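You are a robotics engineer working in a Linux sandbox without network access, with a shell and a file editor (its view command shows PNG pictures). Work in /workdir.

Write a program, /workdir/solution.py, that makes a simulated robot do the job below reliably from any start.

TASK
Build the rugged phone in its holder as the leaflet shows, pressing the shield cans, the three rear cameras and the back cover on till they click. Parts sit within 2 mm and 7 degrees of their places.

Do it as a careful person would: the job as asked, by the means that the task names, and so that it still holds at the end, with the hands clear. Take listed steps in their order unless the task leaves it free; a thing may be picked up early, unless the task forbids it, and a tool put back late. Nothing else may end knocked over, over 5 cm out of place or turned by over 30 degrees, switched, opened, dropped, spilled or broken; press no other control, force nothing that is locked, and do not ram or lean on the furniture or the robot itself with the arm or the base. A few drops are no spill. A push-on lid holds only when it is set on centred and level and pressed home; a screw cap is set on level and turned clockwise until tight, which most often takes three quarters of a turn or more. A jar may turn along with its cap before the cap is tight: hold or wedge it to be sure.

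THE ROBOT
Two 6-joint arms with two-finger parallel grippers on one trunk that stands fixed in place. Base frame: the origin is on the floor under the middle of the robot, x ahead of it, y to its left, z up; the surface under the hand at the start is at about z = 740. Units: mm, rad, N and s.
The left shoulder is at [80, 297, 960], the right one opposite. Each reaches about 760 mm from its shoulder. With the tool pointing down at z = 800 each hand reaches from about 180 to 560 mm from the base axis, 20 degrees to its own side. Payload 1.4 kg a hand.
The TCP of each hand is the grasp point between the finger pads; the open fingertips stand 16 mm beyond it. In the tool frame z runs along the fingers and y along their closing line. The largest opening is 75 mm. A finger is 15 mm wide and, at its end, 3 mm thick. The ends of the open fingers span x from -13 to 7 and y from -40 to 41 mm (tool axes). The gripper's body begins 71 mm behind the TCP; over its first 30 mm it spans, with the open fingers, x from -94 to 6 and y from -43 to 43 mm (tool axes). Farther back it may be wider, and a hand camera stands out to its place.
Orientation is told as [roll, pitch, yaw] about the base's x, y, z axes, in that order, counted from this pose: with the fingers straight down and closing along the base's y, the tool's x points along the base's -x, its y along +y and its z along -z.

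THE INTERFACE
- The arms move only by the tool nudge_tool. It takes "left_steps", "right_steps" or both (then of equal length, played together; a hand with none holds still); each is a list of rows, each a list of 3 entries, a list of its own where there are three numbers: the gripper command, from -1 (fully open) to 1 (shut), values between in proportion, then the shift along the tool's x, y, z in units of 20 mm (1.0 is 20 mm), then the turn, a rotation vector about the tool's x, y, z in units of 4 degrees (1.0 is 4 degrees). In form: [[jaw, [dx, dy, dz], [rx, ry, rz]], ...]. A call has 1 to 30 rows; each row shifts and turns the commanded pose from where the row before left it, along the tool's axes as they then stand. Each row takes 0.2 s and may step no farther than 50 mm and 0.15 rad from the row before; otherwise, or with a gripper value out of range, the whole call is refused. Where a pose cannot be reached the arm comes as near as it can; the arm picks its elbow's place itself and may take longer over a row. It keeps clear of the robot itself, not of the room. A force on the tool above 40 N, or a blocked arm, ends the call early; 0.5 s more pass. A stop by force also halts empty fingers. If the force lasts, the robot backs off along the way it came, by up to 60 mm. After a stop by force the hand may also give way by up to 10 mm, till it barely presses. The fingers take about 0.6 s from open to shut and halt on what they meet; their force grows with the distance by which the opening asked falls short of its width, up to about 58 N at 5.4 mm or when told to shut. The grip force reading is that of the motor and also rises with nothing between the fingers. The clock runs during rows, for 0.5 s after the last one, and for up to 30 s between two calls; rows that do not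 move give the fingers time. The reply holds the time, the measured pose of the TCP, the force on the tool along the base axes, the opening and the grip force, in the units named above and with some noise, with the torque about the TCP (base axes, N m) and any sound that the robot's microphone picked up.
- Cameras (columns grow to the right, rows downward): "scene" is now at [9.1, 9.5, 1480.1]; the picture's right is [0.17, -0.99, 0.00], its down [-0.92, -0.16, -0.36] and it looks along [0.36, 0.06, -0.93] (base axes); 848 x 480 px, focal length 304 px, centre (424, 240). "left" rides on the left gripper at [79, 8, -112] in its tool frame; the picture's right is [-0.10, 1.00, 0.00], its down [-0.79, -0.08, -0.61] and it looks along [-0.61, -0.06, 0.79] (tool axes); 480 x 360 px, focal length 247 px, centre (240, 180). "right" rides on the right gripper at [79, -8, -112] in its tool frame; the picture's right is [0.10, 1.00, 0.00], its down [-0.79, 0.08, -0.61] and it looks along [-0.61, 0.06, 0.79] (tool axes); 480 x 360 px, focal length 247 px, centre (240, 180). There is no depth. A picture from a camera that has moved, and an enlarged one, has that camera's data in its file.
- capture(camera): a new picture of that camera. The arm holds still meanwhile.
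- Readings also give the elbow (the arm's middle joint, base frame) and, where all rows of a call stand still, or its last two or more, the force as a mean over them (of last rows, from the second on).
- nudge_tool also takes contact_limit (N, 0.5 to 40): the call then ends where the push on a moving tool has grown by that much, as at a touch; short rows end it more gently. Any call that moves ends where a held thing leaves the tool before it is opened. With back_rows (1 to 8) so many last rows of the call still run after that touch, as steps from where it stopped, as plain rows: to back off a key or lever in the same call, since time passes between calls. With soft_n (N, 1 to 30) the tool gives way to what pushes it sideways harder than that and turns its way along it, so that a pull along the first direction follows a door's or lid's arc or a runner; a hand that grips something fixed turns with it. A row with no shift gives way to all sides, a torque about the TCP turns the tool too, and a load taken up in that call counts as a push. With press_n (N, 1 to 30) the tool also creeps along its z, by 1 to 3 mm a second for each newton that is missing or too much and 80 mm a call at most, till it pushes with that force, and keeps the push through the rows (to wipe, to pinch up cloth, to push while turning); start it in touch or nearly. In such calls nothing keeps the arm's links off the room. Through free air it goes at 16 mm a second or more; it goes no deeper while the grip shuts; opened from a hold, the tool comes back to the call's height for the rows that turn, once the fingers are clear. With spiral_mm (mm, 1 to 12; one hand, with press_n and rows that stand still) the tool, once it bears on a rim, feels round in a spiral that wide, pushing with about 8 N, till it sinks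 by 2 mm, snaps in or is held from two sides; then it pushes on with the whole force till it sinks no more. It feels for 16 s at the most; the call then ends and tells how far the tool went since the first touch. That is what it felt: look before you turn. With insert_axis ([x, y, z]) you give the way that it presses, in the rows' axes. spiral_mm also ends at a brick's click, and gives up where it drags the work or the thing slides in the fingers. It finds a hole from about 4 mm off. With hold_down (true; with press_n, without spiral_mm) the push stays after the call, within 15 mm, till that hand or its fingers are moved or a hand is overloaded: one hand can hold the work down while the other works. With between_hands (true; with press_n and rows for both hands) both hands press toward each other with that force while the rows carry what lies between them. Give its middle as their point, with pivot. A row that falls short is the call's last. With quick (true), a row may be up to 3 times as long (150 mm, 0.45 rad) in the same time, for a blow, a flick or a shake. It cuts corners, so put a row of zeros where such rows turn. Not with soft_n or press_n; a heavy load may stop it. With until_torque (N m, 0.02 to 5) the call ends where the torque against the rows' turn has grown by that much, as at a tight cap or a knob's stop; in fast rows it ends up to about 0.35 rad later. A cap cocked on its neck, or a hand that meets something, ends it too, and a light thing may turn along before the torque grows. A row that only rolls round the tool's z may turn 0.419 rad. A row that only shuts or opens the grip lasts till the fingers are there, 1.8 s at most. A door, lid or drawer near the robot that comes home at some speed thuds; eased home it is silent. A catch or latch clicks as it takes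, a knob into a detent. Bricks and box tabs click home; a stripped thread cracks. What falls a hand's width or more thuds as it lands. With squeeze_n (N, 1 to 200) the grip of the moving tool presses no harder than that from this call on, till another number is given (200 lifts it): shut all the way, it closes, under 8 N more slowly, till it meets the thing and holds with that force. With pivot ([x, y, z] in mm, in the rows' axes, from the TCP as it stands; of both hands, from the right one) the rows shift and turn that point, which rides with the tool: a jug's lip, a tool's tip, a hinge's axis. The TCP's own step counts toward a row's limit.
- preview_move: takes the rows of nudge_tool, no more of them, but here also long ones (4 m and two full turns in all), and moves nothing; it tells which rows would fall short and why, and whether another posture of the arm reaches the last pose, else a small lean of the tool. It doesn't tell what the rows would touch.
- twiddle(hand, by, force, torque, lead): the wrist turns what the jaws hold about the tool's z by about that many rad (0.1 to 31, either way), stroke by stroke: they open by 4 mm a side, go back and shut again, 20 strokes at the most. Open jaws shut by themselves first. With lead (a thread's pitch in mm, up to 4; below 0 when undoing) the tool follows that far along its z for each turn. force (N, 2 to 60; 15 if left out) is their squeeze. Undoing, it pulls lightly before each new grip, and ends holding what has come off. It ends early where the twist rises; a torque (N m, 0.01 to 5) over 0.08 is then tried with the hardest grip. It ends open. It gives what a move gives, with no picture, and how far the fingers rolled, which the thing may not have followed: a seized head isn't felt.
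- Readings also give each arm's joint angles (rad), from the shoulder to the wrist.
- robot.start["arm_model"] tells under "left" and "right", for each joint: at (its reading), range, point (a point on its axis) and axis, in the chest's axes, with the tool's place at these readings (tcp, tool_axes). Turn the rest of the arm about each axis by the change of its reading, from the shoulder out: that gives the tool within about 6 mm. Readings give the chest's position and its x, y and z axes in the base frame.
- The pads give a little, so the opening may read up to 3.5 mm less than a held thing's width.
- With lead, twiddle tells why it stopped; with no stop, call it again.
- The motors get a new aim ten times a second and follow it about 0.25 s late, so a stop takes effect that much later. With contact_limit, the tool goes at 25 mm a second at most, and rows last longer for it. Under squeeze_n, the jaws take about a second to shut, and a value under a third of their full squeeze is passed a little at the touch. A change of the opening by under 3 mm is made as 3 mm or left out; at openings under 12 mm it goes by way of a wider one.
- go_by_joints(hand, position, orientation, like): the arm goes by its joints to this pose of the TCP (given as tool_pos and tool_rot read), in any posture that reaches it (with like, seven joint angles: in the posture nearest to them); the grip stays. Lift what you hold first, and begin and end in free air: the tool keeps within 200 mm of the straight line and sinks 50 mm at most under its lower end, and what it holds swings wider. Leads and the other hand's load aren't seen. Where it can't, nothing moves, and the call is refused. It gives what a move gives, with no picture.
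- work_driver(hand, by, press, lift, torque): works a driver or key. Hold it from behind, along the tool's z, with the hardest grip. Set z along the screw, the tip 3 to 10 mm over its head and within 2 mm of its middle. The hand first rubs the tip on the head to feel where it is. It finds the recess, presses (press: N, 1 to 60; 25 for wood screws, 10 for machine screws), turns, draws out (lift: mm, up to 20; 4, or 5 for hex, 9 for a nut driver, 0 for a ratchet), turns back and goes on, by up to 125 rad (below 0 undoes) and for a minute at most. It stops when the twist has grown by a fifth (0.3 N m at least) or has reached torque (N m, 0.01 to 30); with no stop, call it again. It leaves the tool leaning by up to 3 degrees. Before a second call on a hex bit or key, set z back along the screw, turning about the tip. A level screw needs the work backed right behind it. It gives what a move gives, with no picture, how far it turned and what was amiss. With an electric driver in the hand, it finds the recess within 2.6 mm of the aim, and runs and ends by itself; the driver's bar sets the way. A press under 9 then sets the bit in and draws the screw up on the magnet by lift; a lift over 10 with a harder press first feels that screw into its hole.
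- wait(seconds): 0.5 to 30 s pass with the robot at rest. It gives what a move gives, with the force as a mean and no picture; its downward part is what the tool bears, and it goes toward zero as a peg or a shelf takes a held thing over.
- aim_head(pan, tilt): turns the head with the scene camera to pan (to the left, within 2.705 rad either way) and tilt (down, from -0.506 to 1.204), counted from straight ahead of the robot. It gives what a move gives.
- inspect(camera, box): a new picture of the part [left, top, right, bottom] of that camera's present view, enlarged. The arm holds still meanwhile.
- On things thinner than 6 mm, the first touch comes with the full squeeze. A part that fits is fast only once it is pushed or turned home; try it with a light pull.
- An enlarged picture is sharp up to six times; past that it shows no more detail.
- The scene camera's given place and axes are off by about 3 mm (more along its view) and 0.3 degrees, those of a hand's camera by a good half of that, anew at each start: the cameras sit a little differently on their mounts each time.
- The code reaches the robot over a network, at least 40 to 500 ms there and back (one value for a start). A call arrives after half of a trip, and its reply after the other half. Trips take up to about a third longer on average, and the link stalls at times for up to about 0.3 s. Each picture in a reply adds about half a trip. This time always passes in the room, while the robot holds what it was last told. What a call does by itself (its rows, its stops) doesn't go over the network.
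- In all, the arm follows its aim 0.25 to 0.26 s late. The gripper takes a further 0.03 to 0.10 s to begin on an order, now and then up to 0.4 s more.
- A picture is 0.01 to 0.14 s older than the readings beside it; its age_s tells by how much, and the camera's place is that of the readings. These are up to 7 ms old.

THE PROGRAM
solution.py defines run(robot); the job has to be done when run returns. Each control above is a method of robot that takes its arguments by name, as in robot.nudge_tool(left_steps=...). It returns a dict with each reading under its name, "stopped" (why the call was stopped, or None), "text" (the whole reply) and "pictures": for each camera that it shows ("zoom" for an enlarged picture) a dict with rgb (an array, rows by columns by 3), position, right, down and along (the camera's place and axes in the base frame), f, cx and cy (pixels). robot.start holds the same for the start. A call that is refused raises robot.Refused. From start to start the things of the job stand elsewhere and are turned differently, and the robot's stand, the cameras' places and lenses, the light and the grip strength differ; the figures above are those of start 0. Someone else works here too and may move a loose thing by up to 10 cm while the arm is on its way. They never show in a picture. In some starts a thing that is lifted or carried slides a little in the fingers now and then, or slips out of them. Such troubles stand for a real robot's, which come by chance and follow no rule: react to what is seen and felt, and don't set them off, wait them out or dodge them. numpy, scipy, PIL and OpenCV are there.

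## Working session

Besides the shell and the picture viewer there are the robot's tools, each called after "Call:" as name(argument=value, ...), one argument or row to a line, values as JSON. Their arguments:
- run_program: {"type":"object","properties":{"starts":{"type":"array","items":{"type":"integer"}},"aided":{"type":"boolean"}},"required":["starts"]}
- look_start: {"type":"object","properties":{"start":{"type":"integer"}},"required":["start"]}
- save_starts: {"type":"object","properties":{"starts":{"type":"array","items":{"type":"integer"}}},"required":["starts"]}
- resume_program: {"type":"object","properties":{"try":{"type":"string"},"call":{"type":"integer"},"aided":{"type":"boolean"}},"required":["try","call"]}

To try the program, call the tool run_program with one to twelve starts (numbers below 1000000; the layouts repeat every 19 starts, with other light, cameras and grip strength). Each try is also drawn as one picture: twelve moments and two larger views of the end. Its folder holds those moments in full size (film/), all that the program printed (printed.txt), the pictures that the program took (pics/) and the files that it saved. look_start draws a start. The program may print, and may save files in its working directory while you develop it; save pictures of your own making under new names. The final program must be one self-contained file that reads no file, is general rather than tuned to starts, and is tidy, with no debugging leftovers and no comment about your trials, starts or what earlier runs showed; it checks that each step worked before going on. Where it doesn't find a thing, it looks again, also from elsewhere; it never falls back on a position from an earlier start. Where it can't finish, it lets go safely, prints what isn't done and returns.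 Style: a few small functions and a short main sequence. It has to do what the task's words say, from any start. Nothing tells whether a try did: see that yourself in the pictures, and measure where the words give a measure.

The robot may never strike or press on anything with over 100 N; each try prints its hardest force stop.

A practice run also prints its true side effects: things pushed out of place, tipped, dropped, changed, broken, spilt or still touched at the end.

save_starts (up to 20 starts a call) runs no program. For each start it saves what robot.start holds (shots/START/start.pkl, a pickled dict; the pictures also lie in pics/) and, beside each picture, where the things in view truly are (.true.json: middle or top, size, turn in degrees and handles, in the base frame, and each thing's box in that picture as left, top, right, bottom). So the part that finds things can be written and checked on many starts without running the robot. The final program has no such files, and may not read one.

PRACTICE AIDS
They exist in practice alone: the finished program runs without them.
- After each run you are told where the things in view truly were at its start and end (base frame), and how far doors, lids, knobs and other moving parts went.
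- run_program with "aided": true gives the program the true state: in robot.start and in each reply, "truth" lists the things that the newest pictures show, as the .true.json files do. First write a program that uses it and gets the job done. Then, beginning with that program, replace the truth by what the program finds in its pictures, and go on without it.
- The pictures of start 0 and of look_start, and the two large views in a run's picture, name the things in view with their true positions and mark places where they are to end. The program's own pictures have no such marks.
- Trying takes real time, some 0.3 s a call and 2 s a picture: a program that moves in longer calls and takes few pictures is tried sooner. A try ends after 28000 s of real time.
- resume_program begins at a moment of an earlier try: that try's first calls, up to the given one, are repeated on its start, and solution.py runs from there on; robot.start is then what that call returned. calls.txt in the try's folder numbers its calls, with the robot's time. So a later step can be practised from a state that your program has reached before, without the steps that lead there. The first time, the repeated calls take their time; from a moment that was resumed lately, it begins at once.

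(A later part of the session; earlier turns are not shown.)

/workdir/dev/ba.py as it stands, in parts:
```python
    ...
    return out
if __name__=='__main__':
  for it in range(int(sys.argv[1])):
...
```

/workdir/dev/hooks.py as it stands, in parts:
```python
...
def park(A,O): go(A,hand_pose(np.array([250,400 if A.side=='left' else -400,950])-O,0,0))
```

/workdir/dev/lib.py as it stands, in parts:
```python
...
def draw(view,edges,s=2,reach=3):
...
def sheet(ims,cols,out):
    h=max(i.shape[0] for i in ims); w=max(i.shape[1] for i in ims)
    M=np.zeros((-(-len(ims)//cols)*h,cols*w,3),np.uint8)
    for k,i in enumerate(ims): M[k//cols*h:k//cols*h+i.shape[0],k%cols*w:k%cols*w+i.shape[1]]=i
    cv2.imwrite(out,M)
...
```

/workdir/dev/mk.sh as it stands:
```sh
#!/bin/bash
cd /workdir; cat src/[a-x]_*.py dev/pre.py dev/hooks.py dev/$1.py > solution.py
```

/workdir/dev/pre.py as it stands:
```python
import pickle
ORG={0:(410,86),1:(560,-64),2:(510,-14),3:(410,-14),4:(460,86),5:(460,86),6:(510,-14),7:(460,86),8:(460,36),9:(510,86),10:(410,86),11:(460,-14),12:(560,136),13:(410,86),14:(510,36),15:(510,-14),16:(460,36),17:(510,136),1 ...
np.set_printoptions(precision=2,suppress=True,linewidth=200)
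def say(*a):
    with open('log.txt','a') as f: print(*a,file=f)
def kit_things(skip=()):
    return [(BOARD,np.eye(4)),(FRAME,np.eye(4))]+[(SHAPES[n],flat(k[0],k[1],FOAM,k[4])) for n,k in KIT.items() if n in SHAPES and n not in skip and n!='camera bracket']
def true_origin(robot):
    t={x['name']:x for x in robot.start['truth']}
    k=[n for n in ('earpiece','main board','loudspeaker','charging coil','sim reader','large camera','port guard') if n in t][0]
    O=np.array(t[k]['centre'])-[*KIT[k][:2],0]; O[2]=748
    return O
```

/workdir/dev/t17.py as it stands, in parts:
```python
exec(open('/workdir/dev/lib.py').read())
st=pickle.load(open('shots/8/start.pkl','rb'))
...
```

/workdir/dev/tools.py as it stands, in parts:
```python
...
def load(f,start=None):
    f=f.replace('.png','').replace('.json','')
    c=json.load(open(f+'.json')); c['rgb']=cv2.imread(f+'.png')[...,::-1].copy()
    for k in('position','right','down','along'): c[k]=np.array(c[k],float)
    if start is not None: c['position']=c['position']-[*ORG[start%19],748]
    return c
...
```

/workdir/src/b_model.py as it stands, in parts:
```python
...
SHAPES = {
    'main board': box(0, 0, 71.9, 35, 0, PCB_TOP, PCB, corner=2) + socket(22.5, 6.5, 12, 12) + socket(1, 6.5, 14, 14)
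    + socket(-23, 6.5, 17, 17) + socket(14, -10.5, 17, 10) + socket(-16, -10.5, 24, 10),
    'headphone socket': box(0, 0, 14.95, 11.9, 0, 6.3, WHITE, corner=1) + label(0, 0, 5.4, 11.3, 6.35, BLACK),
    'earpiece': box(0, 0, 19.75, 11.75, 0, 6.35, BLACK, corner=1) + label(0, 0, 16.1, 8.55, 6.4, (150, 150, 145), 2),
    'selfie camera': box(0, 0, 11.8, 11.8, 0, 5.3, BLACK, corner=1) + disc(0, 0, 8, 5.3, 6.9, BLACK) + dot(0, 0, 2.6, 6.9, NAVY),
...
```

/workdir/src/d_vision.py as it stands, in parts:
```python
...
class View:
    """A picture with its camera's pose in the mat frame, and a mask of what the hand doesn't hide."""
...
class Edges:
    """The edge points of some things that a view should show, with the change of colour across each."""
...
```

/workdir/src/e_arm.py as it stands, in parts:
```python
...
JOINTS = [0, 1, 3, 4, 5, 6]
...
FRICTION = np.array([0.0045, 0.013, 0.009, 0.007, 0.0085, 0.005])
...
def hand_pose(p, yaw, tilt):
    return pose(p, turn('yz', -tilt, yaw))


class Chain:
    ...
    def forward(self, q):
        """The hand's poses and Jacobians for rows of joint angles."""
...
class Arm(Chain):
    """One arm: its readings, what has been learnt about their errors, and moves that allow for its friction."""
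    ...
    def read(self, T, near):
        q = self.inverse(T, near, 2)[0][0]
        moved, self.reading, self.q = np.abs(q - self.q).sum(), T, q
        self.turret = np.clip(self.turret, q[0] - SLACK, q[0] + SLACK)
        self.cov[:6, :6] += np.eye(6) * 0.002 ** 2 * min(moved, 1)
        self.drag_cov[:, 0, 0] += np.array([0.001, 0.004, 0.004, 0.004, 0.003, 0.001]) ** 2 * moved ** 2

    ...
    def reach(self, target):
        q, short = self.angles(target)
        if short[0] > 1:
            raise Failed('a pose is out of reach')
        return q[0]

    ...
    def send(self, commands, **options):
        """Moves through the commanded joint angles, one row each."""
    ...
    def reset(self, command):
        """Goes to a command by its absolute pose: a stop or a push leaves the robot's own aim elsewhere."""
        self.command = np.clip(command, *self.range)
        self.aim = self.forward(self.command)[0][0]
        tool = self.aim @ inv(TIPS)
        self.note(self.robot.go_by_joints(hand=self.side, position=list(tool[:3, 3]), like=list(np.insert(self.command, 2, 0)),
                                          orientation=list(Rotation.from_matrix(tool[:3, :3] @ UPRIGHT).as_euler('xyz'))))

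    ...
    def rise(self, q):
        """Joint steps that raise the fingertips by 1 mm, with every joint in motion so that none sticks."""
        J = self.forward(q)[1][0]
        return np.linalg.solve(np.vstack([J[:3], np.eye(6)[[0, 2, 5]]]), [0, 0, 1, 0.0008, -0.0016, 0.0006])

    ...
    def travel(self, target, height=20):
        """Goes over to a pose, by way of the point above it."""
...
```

```bash
cd /workdir && cat runs/019_start0/log.txt
```

```text
mount [1.82 0.86 1.53]
main board 0.52 0 5 0 12 plan 0.1
[1]  pick 0 share 0.84 off [ 0.37  0.05 14.28] [ 0.26 -0.04  0.01] dz 14.26
[2]  pick 1 share 0.81 off [0.04 2.17 0.11] [-0.04  0.15  0.24] dz 0.11
[3]  pick 2 share 0.8 off [1.24 0.32 0.74] [-0.15 -0.1   0.15] dz 0.84
[4]  pick 3 share 0.82 off [-0.58  1.44 -0.37] [0.08 0.05 0.16] dz -0.42
[5]  pick 4 share 0.8 off [0.16 1.05 1.18] [0.11 0.09 0.3 ] dz 1.19
[6]  pick 5 share 0.8 off [-0.73  0.59  0.27] [-0.17  0.01  0.38] dz 0.21
[7]  gripped 34.1 of 35 share 0.82 in hand [ 0.76 -0.06 -0.28] [ 0.1  -0.06 -0.31]
[8]    held share 0.8 slid [ 0.06 -0.01 -0.07] [ 0.08 -0.06  0.04] width 34.1
[9]    held share 0.79 slid [ 0.01 -0.01  0.  ] [-0.09 -0.01 -0.01] width 34.1
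  over 0 [ 0.34  0.58 10.68] [0.05 0.01 0.1 ]
[10]    held share 0.78 slid [ 0.01 -0.01  0.03] [-0.15 -0.21  0.01] width 34.1
  down 0 [-0.13 -0.06  0.76] [-0.32 -0.11  0.15] F [-0.6 -1.7  3.3] None
[11]  left 0.79 [-0.39  0.11  0.16] [ 0.04 -0.15  0.21]
time 58 78.4
headphone socket 1.06 270 5 0 12 plan 0.2
[12]  pick 0 share 0.95 off [ 3.54  0.53 15.82] [0.37 0.18 0.24] dz 16.06
[13]  pick 1 share 0.64 off [ 0.17 -3.75 -0.67] [-0.23  0.16  0.03] dz -0.66
[14]  pick 2 share 0.32 off [ 0.52 -2.59  0.33] [ 0.21  0.06 -0.95] dz 0.37
[15]  pick 3 share 0.31 off [-0.11 -3.31 -1.15] [-0.02  0.12 -1.25] dz -1.16
[16]  pick 4 share 0.31 off [-1.32 -4.8  -1.21] [-0.21  0.28 -1.92] dz -1.33
[17]  pick 5 share 0.31 off [-0.73 -2.33  0.84] [ 0.14  0.17 -0.98] dz 0.76
[18]  pick 6 share 0.27 off [-0.31 -2.31  0.25] [0.25 0.19 0.83] dz 0.22
[19]  gripped 13.9 of 15 share 0.44 in hand [ 1.76 -0.19 -0.12] [-0.68  0.23  0.11]
[20]    held share 0.38 slid [ 0.04 -0.05 -0.  ] [-0.37 -0.05 -0.12] width 13.9
[21]    held share 0.36 slid [-0.   -0.03 -0.02] [-0.09 -0.05 -0.04] width 13.9
  over 0 [-2.68  1.62  5.91] [0.07 0.01 0.2 ]
[22]    held share 0.39 slid [ 0.01 -0.03 -0.01] [-0.15  0.   -0.01] width 13.9
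  over 1 [-1.92 -0.26  5.61] [-0.    0.03  0.21]
[23]    held share 0.4 slid [ 0.   -0.02 -0.02] [-0.13  0.01  0.  ] width 13.9
  over 2 [-1.05 -0.54  5.1 ] [0.07 0.01 0.21]
[24]    held share 0.38 slid [ 0.   -0.03  0.01] [-0.2   0.04  0.04] width 13.9
  over 3 [-1.26 -0.73  5.49] [-0.13 -0.07  0.41]
[25]    held share 0.36 slid [-0.01 -0.02 -0.01] [-0.2  -0.03 -0.01] width 13.9
  over 4 [-2.54  0.77  5.33] [ 0.06 -0.13  0.41]
[26]    held share 0.35 slid [ 0.   -0.02  0.  ] [-0.24  0.03  0.05] width 13.9
  over 5 [-3.72  1.2   4.15] [-0.2   0.15  0.49]
[27]    held share 0.37 slid [ 0.   -0.02 -0.01] [-0.14 -0.02 -0.01] width 13.9
  over 6 [-2.51  1.85  5.75] [ 0.11 -0.07  0.46]
[28]    held share 0.34 slid [-0.   -0.03 -0.02] [-0.14 -0.05 -0.04] width 13.9
  over 7 [-1.64  0.56  5.02] [ 0.09 -0.05  0.26]
[29]  left 0.36 [-2.2   0.28  6.3 ] [ 0.85 -1.66 -2.19]
time 72 175.5
earpiece 0.77 270 5 0 8 plan 0.2
[30]  pick 0 share 0.94 off [-1.65 -1.74 14.95] [-0.27  0.22 -0.34] dz 14.75
[31]  pick 1 share 0.91 off [ 1.13 -1.31 -0.34] [-0.17 -0.05  0.09] dz -0.24
[32]  pick 2 share 0.91 off [-0.06 -0.18  0.53] [-0.03 -0.02  0.23] dz 0.53
[33]  gripped 18.9 of 20 share 1.0 in hand [-0.12 -0.21 -0.66] [ 0.25 -0.11 -0.14]
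[34]    held share 1.0 slid [ 0.   -0.11 -0.07] [-0.34 -0.04  0.02] width 18.9
[35]    held share 0.78 slid [-0.01  0.08 -0.05] [0.58 0.03 0.08] width 18.9
  over 0 [-2.03  0.98  4.61] [ 0.81 -0.14  0.27]
[36]    held share 0.72 slid [ 0.01  0.07 -0.05] [ 0.49 -0.02  0.03] width 18.9
  over 1 [-2.75  0.46  4.51] [ 0.63 -0.17  0.2 ]
[37]    held share 0.83 slid [-0.01  0.06 -0.06] [0.56 0.06 0.12] width 18.9
  over 2 [-1.01  0.26  5.4 ] [ 0.7  -0.09  0.26]
[38]    held share 0.75 slid [ 0.    0.07 -0.05] [ 0.53 -0.02  0.01] width 18.9
  over 3 [-1.95  0.59  4.07] [ 0.63 -0.04  0.23]
[39]    held share 0.81 slid [-0.    0.06 -0.05] [0.5  0.01 0.06] width 18.9
  over 4 [-1.29 -0.08  4.96] [ 0.61 -0.1   0.25]
[40]    held share 0.8 slid [-0.    0.07 -0.06] [0.56 0.02 0.07] width 18.9
  over 5 [-1.84  0.22  5.07] [ 0.7  -0.14  0.53]
[41]    held share 0.76 slid [-0.01  0.07 -0.06] [0.58 0.07 0.15] width 18.9
  over 6 [-1.47  0.27  4.54] [ 0.69 -0.05  0.59]
[42]    held share 0.75 slid [-0.01  0.08 -0.06] [0.59 0.01 0.1 ] width 18.9
  over 7 [-2.65  1.17  4.5 ] [0.81 0.01 0.55]
[43]  left 0.53 [-2.52  1.2   3.61] [ 6.45  0.19 -0.  ]
time 60 250.5
selfie camera 0.52 270 5 0 12 plan 0.1
[44]  pick 0 share 0.82 off [ 3.16 -1.89 12.92] [-0.03 -0.09 -0.33] dz 13.15
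[45]  pick 1 share 0.75 off [-0.02 -2.08 -1.64] [0.28 0.13 0.1 ] dz -1.64
[46]  pick 2 share 0.31 off [ 0.2  -3.32 -1.35] [-0.05  0.02 -1.33] dz -1.32
[47]  pick 3 share 0.5 off [-0.57 -0.85  1.23] [0.33 0.15 0.96] dz 1.18
[48]  pick 4 share 0.22 off [-0.98 -3.04  0.43] [0.1  0.19 0.65] dz 0.35
[49]  pick 5 share 0.17 off [-0.23 -2.31 -0.84] [ 0.02  0.03 -1.42] dz -0.86
[50]  pick 6 share 0.13 off [-0.22 -2.59  0.96] [ 0.33 -0.15  0.44] dz 0.94
[51]  gripped 0.0 of 12 share 0.09 in hand [ 1.77 -2.11 -2.77] [-0.35  0.24 -0.59]
[52]    held share 0.0 slid [ 0.04  0.   -0.  ] [-0.    0.02 -0.  ] width 0.0
[53]    held share 0.0 slid [-0.01 -0.    0.  ] [-0. -0. -0.] width 0.0
  over 0 [-0.5  -0.12  5.49] [ 0.16 -0.37  0.4 ]
[54]    held share 0.0 slid [ 0. -0. -0.] [-0.  0. -0.] width 0.0
  down 0 [-2.61  0.18 -2.64] [-0.17  0.13  0.51] F [ 0.4 -0.6  3. ] None
[55]  left 0.21 [-2.65  0.23 -2.91] [-0.25 -0.11  0.26]
time 52 315.5
clock: 315.5
left_tool_pos: [433.2, 162.2, 798.2]
left_tool_rot: [0.002, -0.07, -1.588]
left_force: [0.8, 0.4, -0.4]
left_wrist_torque: [-0.01, 0.01, -0.02]
left_width: 24.0
left_gripper_force: 0.1
left_joint angles: [0.428, 0.684, 0.0, 1.637, 0.789, 1.508, -1.159]
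left_elbow: [230.1, 222.1, 1163.9]
right_tool_pos: [251.5, -401.9, 966.1]
right_tool_rot: [0.0, 0.004, 0.0]
right_force: [1.1, -0.9, -0.5]
right_wrist_torque: [0.0, 0.01, 0.0]
right_width: 75.0
right_gripper_force: 0.0
right_joint angles: [-0.407, -0.054, 0.0, 1.934, 1.265, 1.573, -0.407]
right_elbow: [65.0, -302.0, 1224.1]
left joints allow a turn about the tool's z of: [0.873, -3.316]
chest position: [-0.1, 0.0, 959.9]
chest axes: [[1.0, 0.0, 0.0], [0.0, 1.0, 0.0], [0.0, 0.0, 1.0]]
head pan, tilt: [0.171, 1.201]
['stopped', 'text', 'clock', 'left_tool_pos', 'left_tool_rot', 'left_force', 'left_wrist_torque', 'left_width', 'left_gripper_force', 'left_joint angles', 'left_elbow', 'right_tool_pos', 'right_tool_rot', 'right_force', 'right_wrist_torque', 'right_width', 'right_gripper_force', 'right_joint angles', 'right_elbow', "left joints allow a turn about the tool's z of", 'chest position', 'chest axes', 'head pan, tilt', 'truth', 'pictures']
```

```bash
cd /workdir && cat dev/e7.py | tail -40; cat dev/e8.py | tail -40; cat runs/019_start0/calls.txt | sed -n 1,60p | cut -c1-200
```

```text
def kit_things(skip=()):
    return [(BOARD,np.eye(4)),(FRAME,np.eye(4))]+[(SHAPES[n],flat(k[0],k[1],FOAM,k[2])) for n,k in KIT.items() if n in SHAPES and n not in skip and n!='camera bracket']
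def run(robot):
    t={x['name']:x for x in robot.start['truth']}
    O=np.array([410,86,748.]); br=np.array([209,226,751.])-O
    W=pose(-O); th=kit_things()
    L=Arm(robot,'left'); R=Arm(robot,'right')
    log=[]
    L.go([380,120,900],toolR(-30,0))
    Rt=toolR(60,40); R.go(np.array([265,-79,920])-Rt@[79,-8,-112],Rt,hold=2)
    for jaw in (1,):
        L.jaw=jaw; L.go(L.p,L.R,hold=5)
        c=R.cam(); u=proj(c,L.p)
        log.append(dict(n='finger',c=c,zs=[R.cam([u[0]-h,u[1]-h*.75-d,u[0]+h,u[1]+h*.75-d]) for h,d in ((40,0),(100,40))],r=L.r))
    R.go([200,-300,1000]); L.jaw=-1
    C=None
    for yaw,tilt in [(0,-15),(0,20),(-90,0),(60,-5)]:
      for n,x,y,pts in [('top',0,55,[(26,73,17),(0,73,17),(-25,73,17),(31,36,20),(-31,36,20),(32,13,17)]),('bot',0,-50,[(26,-56,17),(0,-56,17),(-20,-56,17),(17,-72,20),(-12,-72,20),(-32,-34,17)]),('board',3,160,[(26,160,10),(3,160,10),(-20,160,10)]),('bracket',*br[:2],[br]),('cover',-142,30,[(-142,55,10),(-142,0,10)]),('cover',-142,-30,[(-142,-55,10)])]:
        if n=='bot' and yaw==60: continue
        Rt=toolR(yaw,tilt); p=O+[x,y,60]+Rt[:,0]*(-20)
        if p[0]<300 and abs(yaw)<70: Rt=toolR(180 if yaw==0 and tilt>0 else -120 if yaw==0 else 100,0); p=O+[x,y,60]+Rt[:,0]*(-20)
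        if abs(yaw_of(pose(p,Rt@R0)))>170: Rt=toolR(-150,10); p=O+[x,y,60]+Rt[:,0]*(-20)
        try: L.go(p,Rt,hold=2)
        except robot.Refused as e: print(e); continue
        c=L.cam(); Tc=W@camera_pose(c); v=View(c,Tc if C is None else Tc@C); v.free[175:]=0
        sh=place_camera([v],th,[],45,rounds=(10,6,4,3))
        if sh>.6: C=inv(Tc)@v.T
        zs=[]
        for P in pts:
            u=v.pixels(np.array(P,float)); h=90 if n in('bracket','cover') else 40
            u=np.clip(u,[h,h*.75],[480-h,360-h*.75]); zs.append(L.cam([u[0]-h,u[1]-h*.75,u[0]+h,u[1]+h*.75]))
        log.append(dict(n=n,side='left',r={k:x for k,x in L.r.items() if k not in('pictures','truth')},c=c,zs=zs,T=v.T,sh=sh,O=O))
        print(n,round(sh,2),L.r['stopped'],end='|')
    pickle.dump(log,open('log.pkl','wb'))
import pickle
def run(robot):
    L=Arm(robot,'left'); R=Arm(robot,'right')
    t={x['name']:x for x in robot.start['truth']}
    O=np.array(t['earpiece']['centre'])-[43,225,0]; O[2]=748
    A=L if O[1]>50 else R
    log=[]; rng=np.random.default_rng(1)
    def go(qs,**k): A.send(A.forward(np.array(qs))[0],**k)
    for yaw,tilt,x in ((0,5,20),(-80 if A is L else 80,20,60)):
        T=pose(O+[x,0,60],turn('yz',-tilt,yaw)); q0=A.inverse(T)[0][0]
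        q1=A.q.copy(); go([q1+(q0-q1)*s for s in np.linspace(0,1,22)[1:]]+[q0]); qc=q0.copy()
        c=np.zeros(6); way=np.zeros(6)
        for mode in ('all','three','pattern'):
          for k in range(7):
            d=rng.uniform(-2,2,3); Tt=pose(d)@T; qt=A.inverse(Tt,q0)[0][0]
            for it in range(6):
                e=Tt[:3,3]-A.reading[:3,3]; J=A.forward(A.q)[1][0]
                if mode=='pattern':
                    Jb=np.vstack([J[:3],np.eye(6)[[0,2,5]]]); b=np.linalg.solve(Jb,[0,0,25,.02,-.04,.015])
                    way=-np.sign(b); qc=qt+c+FRICTION*way
                    go([qt+b+c,qt+b+c]+[qc+b*s for s in (.6,.3,.12,.04,0,0)])
                    c+=.5*(qt-A.q)
                else:
                    dq=qt-A.q if mode=='all' else np.r_[np.linalg.solve(J[:3,:3],e),0,0,0]
                    mv=np.abs(dq)*np.linalg.norm(J[:3],axis=0)>.25
                    want=A.q+dq*mv
                    way=np.where(mv,np.sign(dq),way)
                    qc=want+c+FRICTION*way*np.where(mv,1,.3)
                    go([qc,qc])
                    c+=.5*(want-A.q)*mv
                log.append(dict(mode=mode,yaw=yaw,it=it,e=A.reading[:3,3]-Tt[:3,3],q=A.q,qc=qc,way=way))
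            # short descent and lift
            T0=A.reading; qa=A.q.copy(); dq=A.inverse(pose((0,0,-4))@T0,qa)[0][0]-qa
            way=np.where(np.abs(dq)>.002,np.sign(dq),way); qc=qa+dq+c+FRICTION*way*np.where(np.abs(dq)>.002,1,.3)
            go([qc,qc]); log.append(dict(mode=mode,yaw=yaw,it='down',e=A.reading[:3,3]-T0[:3,3]+[0,0,4],q=A.q,qc=qc,way=way))
            T0=A.reading; qa=A.q.copy(); dq=A.inverse(pose((0,0,5))@T0,qa)[0][0]-qa
            way=np.where(np.abs(dq)>.002,np.sign(dq),way); qc=qa+dq+c+FRICTION*way*np.where(np.abs(dq)>.002,1,.3)
            go([qc,qc]); log.append(dict(mode=mode,yaw=yaw,it='up',e=A.reading[:3,3]-T0[:3,3]-[0,0,5],q=A.q,qc=qc,way=way))
    pickle.dump(log,open('log.pkl','wb'))
1 0.9 s go_by_joints
2 2.0 s go_by_joints
3 8.1 s nudge_tool
4 13.3 s nudge_tool
5 13.6 s capture
6 19.6 s nudge_tool
7 20.0 s capture
8 20.8 s inspect
9 21.4 s inspect
10 22.0 s capture
11 24.1 s nudge_tool
12 28.2 s nudge_tool
13 28.6 s capture
14 29.3 s inspect
15 32.9 s nudge_tool
16 33.3 s capture
17 34.0 s inspect
18 37.4 s nudge_tool
19 37.8 s capture
20 38.4 s inspect
21 41.8 s nudge_tool
22 42.4 s capture
23 43.2 s inspect
24 46.5 s nudge_tool
25 46.9 s capture
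26 47.6 s inspect
27 51.0 s nudge_tool
28 51.3 s capture
29 52.0 s inspect
30 54.4 s nudge_tool
31 55.8 s nudge_tool
32 56.2 s capture
33 56.9 s inspect
34 59.1 s nudge_tool
35 63.3 s nudge_tool
36 63.7 s capture
37 64.4 s inspect
38 67.8 s nudge_tool
39 68.3 s capture
40 68.9 s inspect
41 72.2 s nudge_tool
42 72.6 s capture
43 73.3 s inspect
44 75.0 s nudge_tool
45 76.5 s nudge_tool
46 78.4 s nudge_tool
47 78.9 s capture
48 79.6 s inspect
49 82.0 s nudge_tool
50 89.1 s nudge_tool
51 91.1 s nudge_tool
52 91.5 s capture
53 92.1 s inspect
54 95.5 s nudge_tool
55 95.9 s capture
56 96.6 s inspect
57 99.9 s nudge_tool
58 100.3 s capture
59 101.0 s inspect
60 104.4 s nudge_tool
```

```bash
cd /workdir && cat > dev/show.py <<'E'
# usage: show.py run n1 n2 ... : draws the located part in the saved views
exec(open('/workdir/dev/lib.py').read())
def loadloc(run,n):
    d=pickle.load(open(glob.glob('/workdir/runs/%s*/loc%03d.pkl'%(run,int(n)))[0],'rb')); vs=[]
    for v in d['views']:
        w=View(dict(rgb=cv2.imdecode(v['jpg'],1),f=v['f'],cx=v['centre'][0]+.5,cy=v['centre'][1]+.5),v['T']); w.free=cv2.imdecode(v['free'],0); vs.append(w)
    d['views']=vs; return d
if __name__=='__main__':
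    ims=[]; a=sys.argv[2:]; wide='-w' in a; plain='-p' in a; env='-e' in a
    for n in [x for x in a if x[0]!='-']:
        d=loadloc(sys.argv[1],n)
        for v in d['views'] if wide else d['views'][-1:]:
            es=[] if plain else [Edges(v,[(SHAPES[d['name'][0]],d['T'])],d['others'])]+([Edges(v,d['others'],[(SHAPES[d['name'][0]],d['T'])])] if env else [])
            im=draw(v,es,s=640/v.rgb.shape[1]); cv2.putText(im,'%s %s %.2f'%(n,d['name'][0],d['share']),(5,18),0,.6,(0,255,255),2); ims.append(im)
    sheet(ims,min(len(ims),2 if len(ims)<5 else 3),'/workdir/v/a.png')
E
python3 dev/show.py 019 7 10 12 13 14 31
```

```text
(no output)
```

View /workdir/v/a.png

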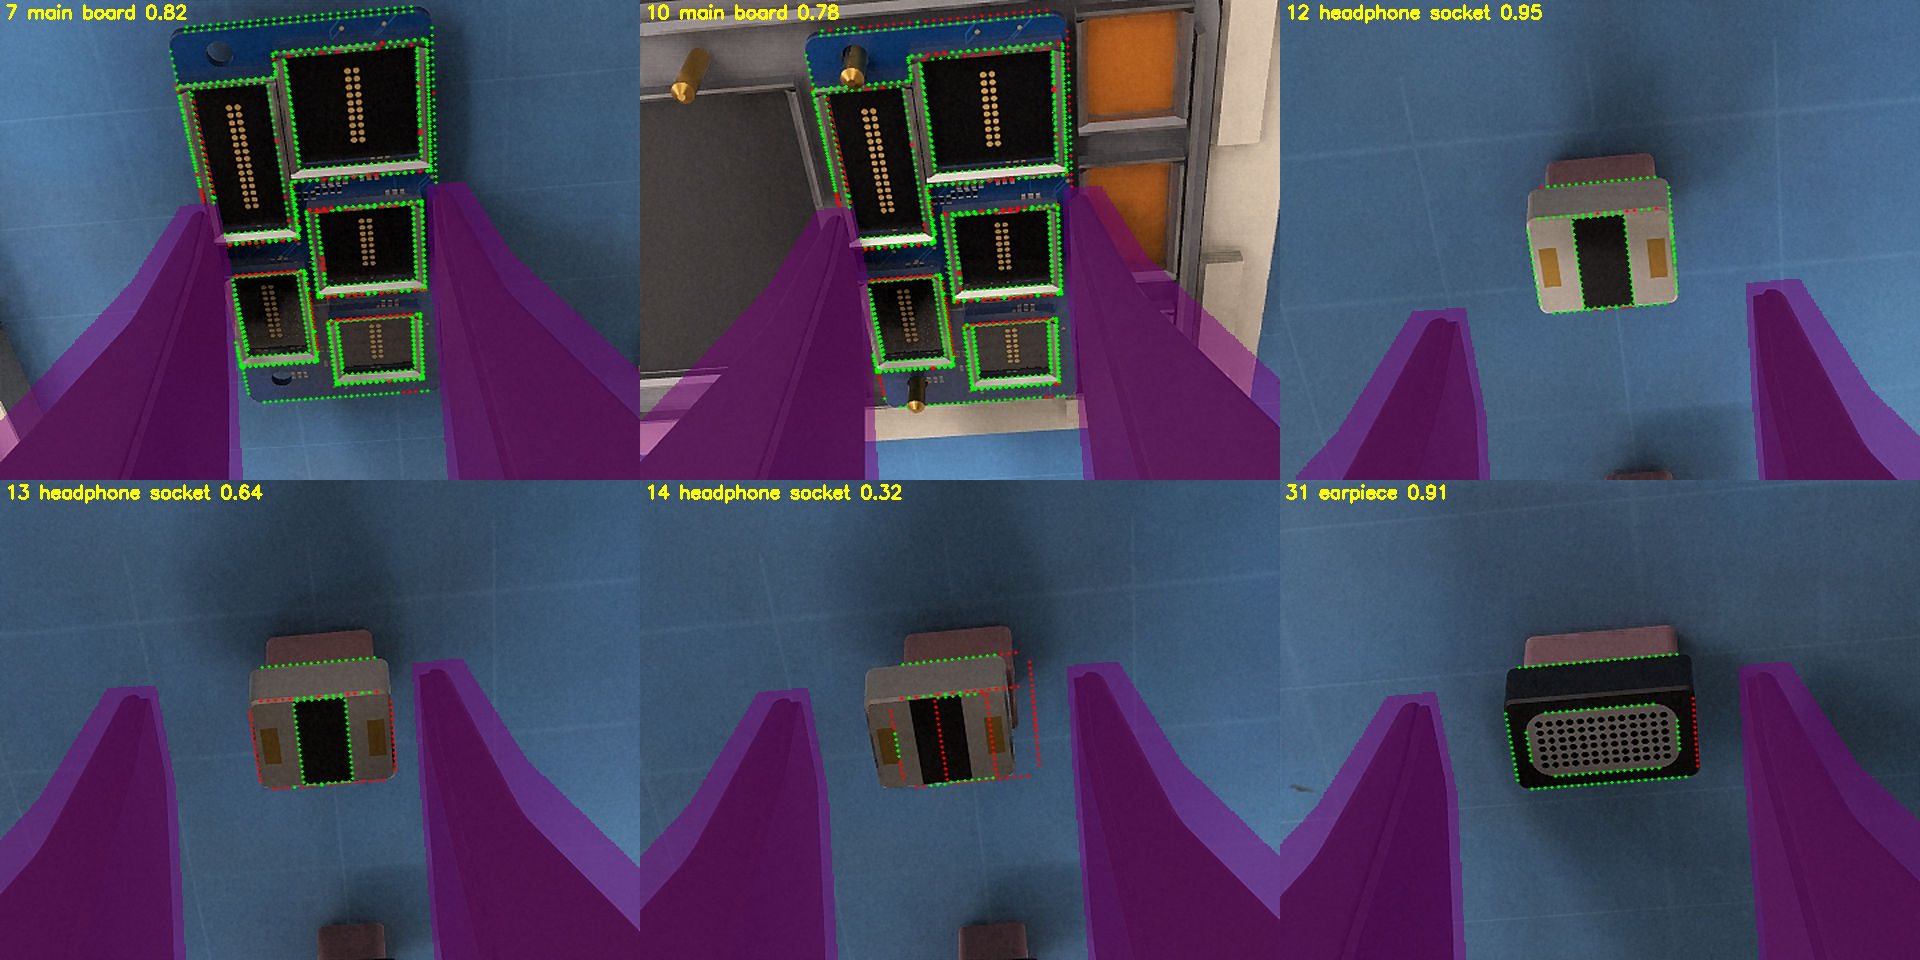

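```bash
cd /workdir && python3 dev/show.py 019 13 14 36 -w -e
```

```text
(no output)
```

View /workdir/v/a.png

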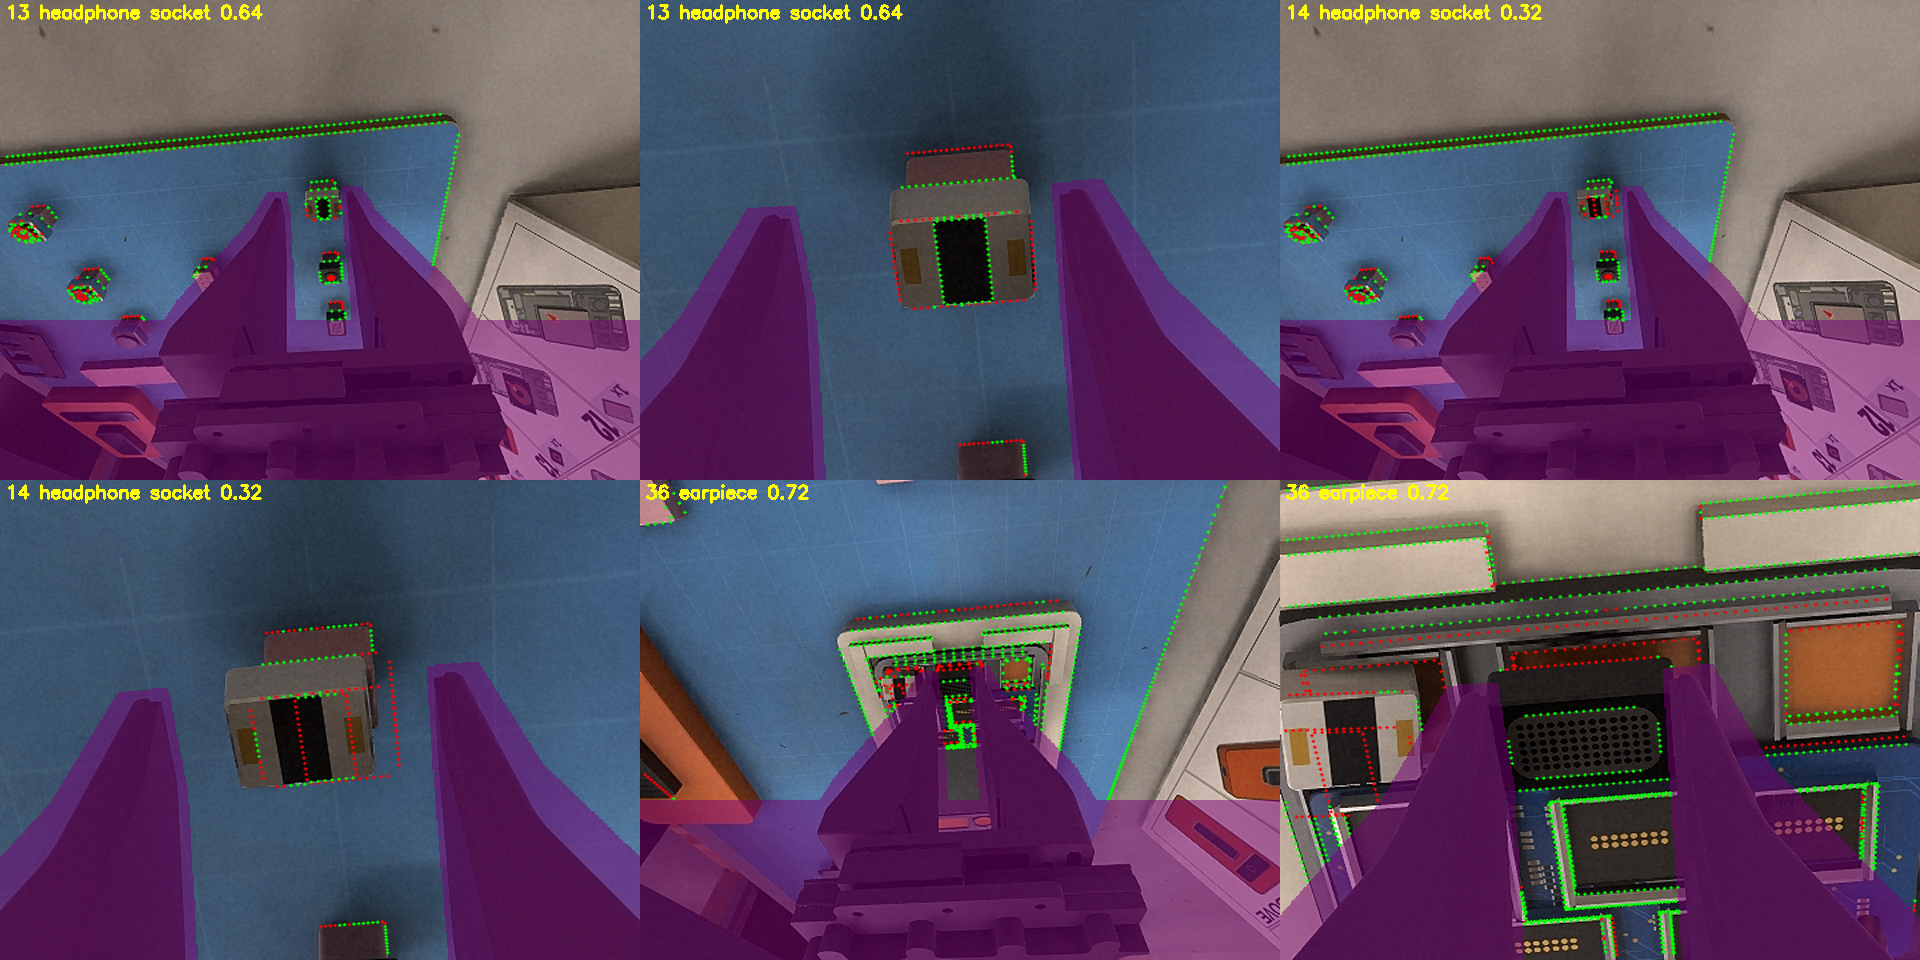

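```bash
cd /workdir && cat > dev/e12.py <<'E'
def run(robot):
    O=true_origin(robot); arms=[Arm(robot,'left'),Arm(robot,'right')]
    for A in arms: A.errors[9:12]=O
    park(arms[1],O); A=arms[0]; log=[]
    for yaw,tilt,p in ((270,5,(0,74,60)),(0,5,(0,47,60)),(270,5,(43,322,50))):
        T=hand_pose(p,yaw,tilt); A.travel(T); q=A.reach(T); up=A.rise(q); J=A.forward(q)[1][0]
        say('posture',yaw,q,'rise',up*1000,'lever',np.linalg.norm(J[:3],axis=0).round())
        for mode,hs in (('usual',20*np.array([1,1,.6,.3,.12,.04,0,0,0])),('slow',20*np.array([1,1,.8,.6,.45,.3,.2,.12,.07,.04,.02,.01,0,0,0])),('even',np.r_[20,20,np.linspace(20,0,11),0,0]),('tall',40*np.array([1,1,.6,.3,.12,.04,.01,0,0,0]))):
            for k in range(5):
                cmds=q-FRICTION*np.sign(up)+np.outer(hs,up)
                A.send(cmds); a=A.q.copy(); e=A.reading[:3,3]-A.forward(q)[0][0][:3,3]
                A.send([q]); 
                say(mode,'err',((a-q)*1000).round(1),'relax',((A.q-a)*1000).round(1),'xyz',e)
E
dev/mk.sh e12
```

```text
(no output)
```

Call:
run_program(
  starts=[0],
  aided=true,
)

```text
start 0: the program ran to its end; ended at 302 s after 127 calls; force stops 0; side effects: none; picture: runs/020_start0/film.png
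truly, at the start (base frame, mm): earpiece middle [453.0, 311.0, 759.0], turned 0.0 degrees; selfie camera middle [453.0, 361.0, 759.0], turned -90.0 degrees; headphone socket middle [453.0, 408.0, 759.0], turned -90.0 degrees; vibration motor middle [453.0, -229.0, 759.0], turned -90.0 degrees; sim reader middle [388.0, -169.0, 759.0], turned 0.0 degrees; antenna strip middle [398.0, -229.0, 759.0], turned -90.0 degrees; antenna strip middle [353.0, -229.0, 759.0], turned -90.0 degrees; main board middle [413.0, 246.0, 758.0], turned -90.0 degrees; camera bracket middle [216.0, 283.0, 751.0], turned -20.0 degrees; charge port board middle [283.0, -169.0, 758.0], turned -90.0 degrees; port guard middle [283.0, -229.0, 759.0], turned -90.0 degrees; flat battery middle [423.0, -82.0, 760.0], turned -90.0 degrees; charging coil middle [288.0, -84.0, 758.0], turned -90.0 degrees; long shield can middle [383.0, 311.0, 758.0], turned -90.0 degrees; short shield can middle [383.0, 361.0, 758.0], turned 0.0 degrees; large camera middle [313.0, 311.0, 760.0], turned -90.0 degrees
truly, at the end (base frame, mm): earpiece middle [453.0, 311.0, 759.0], turned 0.0 degrees; headphone socket middle [453.0, 408.0, 759.0], turned -90.0 degrees; loudspeaker middle [453.0, -169.0, 759.0], turned -90.0 degrees; sim reader middle [388.0, -169.0, 759.0], turned 0.0 degrees; antenna strip middle [398.0, -229.0, 759.0], turned -90.0 degrees; antenna strip middle [353.0, -229.0, 759.0], turned -90.0 degrees; main board middle [413.0, 246.0, 758.0], turned -90.0 degrees; camera bracket middle [216.0, 283.0, 751.0], turned -20.0 degrees; charge port board middle [283.0, -169.0, 758.0], turned -90.0 degrees; port guard middle [283.0, -229.0, 759.0], turned -90.0 degrees; flat battery middle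 [423.0, -82.0, 760.0], turned -90.0 degrees; charging coil middle [288.0, -84.0, 758.0], turned -90.0 degrees; long shield can middle [383.0, 311.0, 758.0], turned -90.0 degrees; short shield can middle [383.0, 361.0, 758.0], turned 0.0 degrees; large camera middle [313.0, 311.0, 760.0], turned -90.0 degrees; medium camera middle [313.0, 361.0, 760.0], turned -90.0 degrees
```

```bash
cd /workdir && cat runs/020_start0/log.txt
```

```text
posture 270 [ 0.45  0.57  1.72  0.82  1.49 -1.12] rise [ 0.8  -1.62 -1.6   3.24  1.69  0.6 ] lever [377. 387. 431. 260. 187.  46.]
usual err [-1.5  0.5  3.6  1.7  0.8  1.9] relax [-0.  -0.9 -0.8  1.7 -0.  -0. ] xyz [-1.48  1.45 -0.91]
usual err [-1.9  3.3  1.3  0.3  1.2  1.5] relax [ 1.9 -0.8  0.7  1.9  1.4 -0.2] xyz [-0.67  1.35 -1.41]
usual err [-1.8  0.3  2.7  0.1  2.1  1.8] relax [ 0.5  0.5 -0.3 -0.2  0.   0.5] xyz [-0.63  1.45 -0.61]
usual err [-1.   2.7  0.9  2.1  0.8  2.4] relax [-0.4  0.5 -1.5  1.1 -2.2 -0.4] xyz [-1.08  1.05 -1.11]
usual err [-1.8  1.8  5.5 -4.2 -2.3  2.7] relax [ 4.3 -0.2 -0.2  0.7  3.2  1.3] xyz [-1.17  0.79 -1.91]
slow err [-1.5  6.8  1.9 -0.3  4.   2.7] relax [ 1.9 -1.2 -0.1 -0.3 -1.5 -3. ] xyz [-1.1   1.91 -2.71]
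slow err [-1.2  4.4  5.9 -5.3 -1.   0.2] relax [ 0.4 -2.   0.4  4.3  0.9  0.2] xyz [-1.28  0.92 -2.91]
slow err [-3.   1.5  8.  -6.3 -0.1  0.5] relax [-0.4  1.  -2.4  4.   0.9 -0.6] xyz [-1.05  1.72 -2.31]
slow err [-2.6  4.6  9.3 -3.5  0.8  0.4] relax [ 0.8 -1.1  0.1 -0.8  0.9  1. ] xyz [-2.55  2.48 -3.61]
slow err [-2.2  3.9  5.4 -1.3  5.3  1. ] relax [-0.3 -0.4 -0.9  0.9 -5.4 -0.3] xyz [-1.38  2.63 -2.41]
even err [-2.5  4.   2.1 -2.5 -3.7  1. ] relax [ 0.1  1.  -2.9  7.1  1.9  1.7] xyz [-0.68  0.57 -2.01]
even err [-2.8  2.5  4.4 -5.1 -0.6  0.8] relax [ 0.6  0.1 -1.3  2.   1.8  0.5] xyz [-0.33  1.2  -1.91]
even err [-3.3  3.1  1.   3.4 -5.5 -2.1] relax [ 1.6  0.  -1.3  3.1  3.6 -0.5] xyz [-1.45  0.97 -1.41]
even err [ 0.3  2.8 -0.2  2.8 -0.1  1.7] relax [ 0.9 -0.5 -0.5  1.1 -0.  -1.1] xyz [-1.08  0.33 -0.91]
even err [-1.3  2.8  2.9  0.1  0.8  0.1] relax [-3.1  0.4 -1.5  1.7 -3.6 -1.2] xyz [-1.18  1.25 -1.61]
tall err [-3.2  5.3  9.2 -5.1 -4.2 -4.2] relax [ 1.9 -1.8  0.9 -0.4  1.8 -0. ] xyz [-2.36  1.7  -4.01]
tall err [-3.4 -1.5  7.5 -3.8 -3.  -3.7] relax [-0.3 -0.  -1.5  2.3  1.9  1.6] xyz [-1.05  1.37 -1.21]
tall err [-3.3  3.4  1.   3.4 -5.6 -5.1] relax [ 2.3  0.6 -0.7  0.8  1.9  2.2] xyz [-1.34  0.97 -1.51]
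tall err [-5.7 -1.   9.6 -1.6 -7.5 -6.4] relax [ 3.5  0.3 -0.2 -2.9  3.6  0.8] xyz [-2.24  2.04 -1.91]
tall err [-2.6  7.3  1.1  2.3 -3.8 -3.7] relax [-1.  -1.5  0.7 -0.9  0.8 -0.9] xyz [-1.68  1.22 -2.91]
posture 0 [0.41 0.65 1.59 0.83 1.61 0.41] rise [ 0.8  -1.68 -1.6   3.23  1.83  0.6 ] lever [388. 398. 418. 260. 183.  46.]
usual err [-1.5  3.4  1.9 -0.6 -2.6 -6.3] relax [ 2.4  1.2 -2.6  3.4 -0.6  2.4] xyz [-0.88  0.8  -1.61]
usual err [ 0.9  0.4  5.1 -0.8 -2.3 -2. ] relax [-0.1 -0.1  0.5  0.3  1.8 -0. ] xyz [-1.88  0.1  -1.21]
usual err [-0.4  0.5  7.9 -5.3 -1.2  1.7] relax [ 1.1 -0.2 -2.7  3.7  1.8 -0.9] xyz [-1.45  0.5  -1.91]
usual err [-4.1  8.1 -6.9  4.5 -4.9 -1.9] relax [ 1.4 -1.3  1.6 -1.2  2.7  1.3] xyz [ 0.39  0.67 -1.41]
usual err [-1.3  1.7  4.2 -0.2 -0.2  1.9] relax [ 0.4 -0.2 -0.1 -0.6 -2.  -2.7] xyz [-1.38  1.03 -1.51]
slow err [-1.5  5.2  1.5  1.9 -6.  -0.2] relax [ 0.2 -1.1  0.7 -0.7  2.6  0.2] xyz [-1.86  0.27 -2.11]
slow err [-1.5  0.9  6.5 -2.7 -2.4 -3.3] relax [ 3.3  1.1 -3.6  2.6  0.1  1.3] xyz [-1.58  1.   -1.71]
slow err [ 0.7  4.4  1.6 -3.  -1.3  0.8] relax [ 1.1 -0.4 -0.7  1.8  1.8 -0.9] xyz [-0.65 -0.3  -2.01]
slow err [ 0.6  3.8  5.   0.  -0.5  0.8] relax [ 1.4 -1.5  0.3  1.1 -0.  -0.6] xyz [-2.33  0.65 -2.41]
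slow err [ 0.3  5.2  2.9 -1.4 -2.9  0.5] relax [-0.5  0.9 -2.1  3.1 -0.8 -0.4] xyz [-1.61 -0.   -2.51]
even err [-0.4  9.3 -7.7  7.8 -1.8  1.9] relax [-0.2  0.   0.6 -3.3 -1.  -0.3] xyz [-0.65  0.03 -1.61]
even err [ 0.6  9.3 -9.7  4.2  0.6  0.8] relax [ 2.2 -2.5  2.4 -0.8  0.4  0.2] xyz [ 0.85 -0.57 -1.31]
even err [ 0.5  7.7 -1.8  1.4 -1.4 -4.2] relax [-0.1  0.3 -2.9  5.2  1.   0. ] xyz [-1.01  0.14 -2.41]
even err [ 0.1  6.7 -8.9  5.3 -0.8 -4.7] relax [ 0.1 -0.4 -1.1  2.3  1.8  0.1] xyz [ 0.65 -0.28 -0.51]
even err [-2.   6.8 -8.5  7.  -5.9 -2.8] relax [ 4.2 -1.5  1.4  2.3  2.4  0.3] xyz [ 0.08 -0.25 -0.51]
tall err [  0.5  10.1 -13.4   6.1   0.8  -1.4] relax [ 0.2 -0.5 -0.9  1.4  0.   0.2] xyz [ 1.57 -0.67 -0.81]
tall err [ -1.9   9.2 -13.    5.2  -5.    0.2] relax [ 0.4 -0.3 -0.1  0.1  2.  -3.6] xyz [ 1.75 -0.97 -0.51]
tall err [ 1.1  8.9 -7.8  6.3 -1.2 -0.7] relax [ 0.  -0.2 -0.4  3.2  1.   0.1] xyz [-0.41 -0.47 -1.51]
tall err [-0.9  7.9 -7.8  1.2 -2.8 -0.9] relax [ 1.   0.  -1.4  2.2  1.9  1.1] xyz [ 1.17 -0.63 -1.21]
tall err [  0.   11.  -12.8  12.2   0.7  -1.6] relax [-0.5 -1.7  0.9 -1.   0.9  1.4] xyz [-0.15  0.28 -1.11]
posture 270 [-0.2   0.64  1.64  0.88  1.49 -1.77] rise [ 0.8  -1.54 -1.6   3.26  1.72  0.6 ] lever [408. 419. 439. 260. 188.  46.]
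usual err [  0.6  14.1 -13.    8.1   0.1  -1.4] relax [ 1.5  0.1 -1.2  0.6  1.9  1.5] xyz [ 0.56 -0.13 -2.51]
usual err [  1.6  13.5 -15.2   6.4   2.2  -1. ] relax [ 1.7 -0.  -1.7  5.6  0.8  0.4] xyz [ 1.92  0.12 -1.71]
usual err [  1.5  14.1 -12.9   5.6   1.6  -1.3] relax [ 2.4 -1.6  1.5  0.  -0.   1.4] xyz [ 1.19 -0.1  -2.51]
usual err [  3.1  14.4 -20.9  16.    2.1   2.1] relax [-0.1  1.3 -3.   0.5  0.8  0. ] xyz [ 1.44 -0.6  -0.81]
usual err [ -1.3  14.2 -17.7   9.9  -4.6  -4. ] relax [ 1.8  0.5 -2.5  3.5  1.3  2.7] xyz [ 1.92  0.01 -1.62]
slow err [  1.   19.  -14.5   4.7  -1.    1. ] relax [ 1.8 -0.5 -1.3  1.9  0.  -0.2] xyz [ 1.16 -0.35 -4.11]
slow err [  2.7  18.1 -14.6   5.    1.9   3.8] relax [ 1.5 -0.9 -0.2 -1.1  0.6 -0.3] xyz [ 1.25 -0.5  -3.61]
slow err [  1.8  17.8 -16.2   4.1  -3.7   1.1] relax [ 1.3 -0.1 -1.5  1.4  1.   0.3] xyz [ 2.32 -0.98 -3.32]
slow err [ 2.1 11.8 -6.5 -2.2 -1.2  1.6] relax [ 0.8  0.7 -3.3  6.7  0.8 -1.5] xyz [ 1.25 -0.83 -3.11]
slow err [ 3.  13.4 -8.9  0.   2.2  0.4] relax [ 0.3 -0.4 -1.   1.4 -0.   0.3] xyz [ 1.32 -0.58 -3.11]
even err [  2.2  11.9 -12.9   3.2  -1.3   0.8] relax [ 3.2 -1.6 -0.2  4.2  2.5  1. ] xyz [ 2.27 -0.73 -1.71]
even err [ 2.8 10.5 -6.9 -2.2  2.6  1.5] relax [ 3.1 -0.8  0.1  1.3  1.2  1.1] xyz [ 1.57 -0.37 -2.41]
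even err [  3.6  12.6 -13.4   6.    0.3  -1. ] relax [ 2.9 -0.6 -0.5  0.6  1.9  2. ] xyz [ 1.82 -1.11 -1.81]
even err [ 5.2 10.8 -7.9  0.3 -1.1  0.7] relax [ 4.   0.6  0.  -4.1  1.4  1.3] xyz [ 1.65 -2.03 -2.41]
even err [ 6.7 10.2 -8.3  1.4  2.   3.2] relax [ 0.6 -1.6  1.4  1.1  0.2  0.5] xyz [ 1.54 -2.08 -2.01]
tall err [ 5.7  9.5 -5.9 -4.   0.2  3.5] relax [ 1.1 -0.6 -0.2  2.5  1.3  1. ] xyz [ 2.1  -1.9  -2.31]
tall err [ 9.5  9.9 -2.8 -5.7  1.6  4.2] relax [ 0.9  0.4 -1.2  2.4  2.3  0.8] xyz [ 1.67 -3.28 -3.11]
tall err [10.8 10.1 -1.4 -7.3  0.5  7.4] relax [-1.4 -1.  -0.4  4.4  0.6 -0.6] xyz [ 1.57 -4.   -3.51]
tall err [ 6.6 11.1 -2.7 -6.7  0.6  3.2] relax [ 0.3 -1.4  1.3  0.9  1.1  1.2] xyz [ 1.47 -2.3  -3.61]
tall err [ 7.9 12.6 -9.9  1.9  1.2  2.3] relax [ 1.  -1.4  4.2 -4.7 -0.4 -0.8] xyz [ 1.82 -2.7  -2.61]
```

```bash
cd /workdir && cat > dev/e12.py <<'E'
def run(robot):
    O=true_origin(robot); arms=[Arm(robot,'left'),Arm(robot,'right')]
    for A in arms: A.errors[9:12]=O
    park(arms[1],O); A=arms[0]; log=[]
    hs=20*np.array([1,1,.6,.3,.12,.04,0,0,0])
    for yaw,tilt,p in ((270,5,(0,74,60)),(0,5,(0,47,60)),(270,5,(43,322,50))):
        T=hand_pose(p,yaw,tilt); A.travel(T); q=A.reach(T); up=A.rise(q); J=A.forward(q)[1][0]
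        say('posture',yaw,q,'rise',up*1000,'lever',np.linalg.norm(J[:3],axis=0).round())
        for mode,n in (('usual',5),('reset',8),('usual',16),('idle',3),('reset',3)):
            for k in range(n):
                cmds=q-FRICTION*np.sign(up)+np.outer(hs,up)
                if mode=='reset': A.reset(q+FRICTION*np.sign(up)+20*up)
                if mode=='idle':
                    for i in range(10): A.send([A.command])
                A.send(cmds); a=A.q.copy(); e=A.reading[:3,3]-A.forward(q)[0][0][:3,3]; jr=np.array(A.reply['left_joint angles'])[JOINTS]
                A.send([q]); 
                say(mode,'err',((a-q)*1000).round(1),'read',((jr-q)*1000).round(),'relax',((A.q-a)*1000).round(1),'xyz',e)
    say(robot.preview_move(left_steps=[[0,[0,0,1],[0,0,0]]])['text'])
E
dev/mk.sh e12
```

```text
(no output)
```

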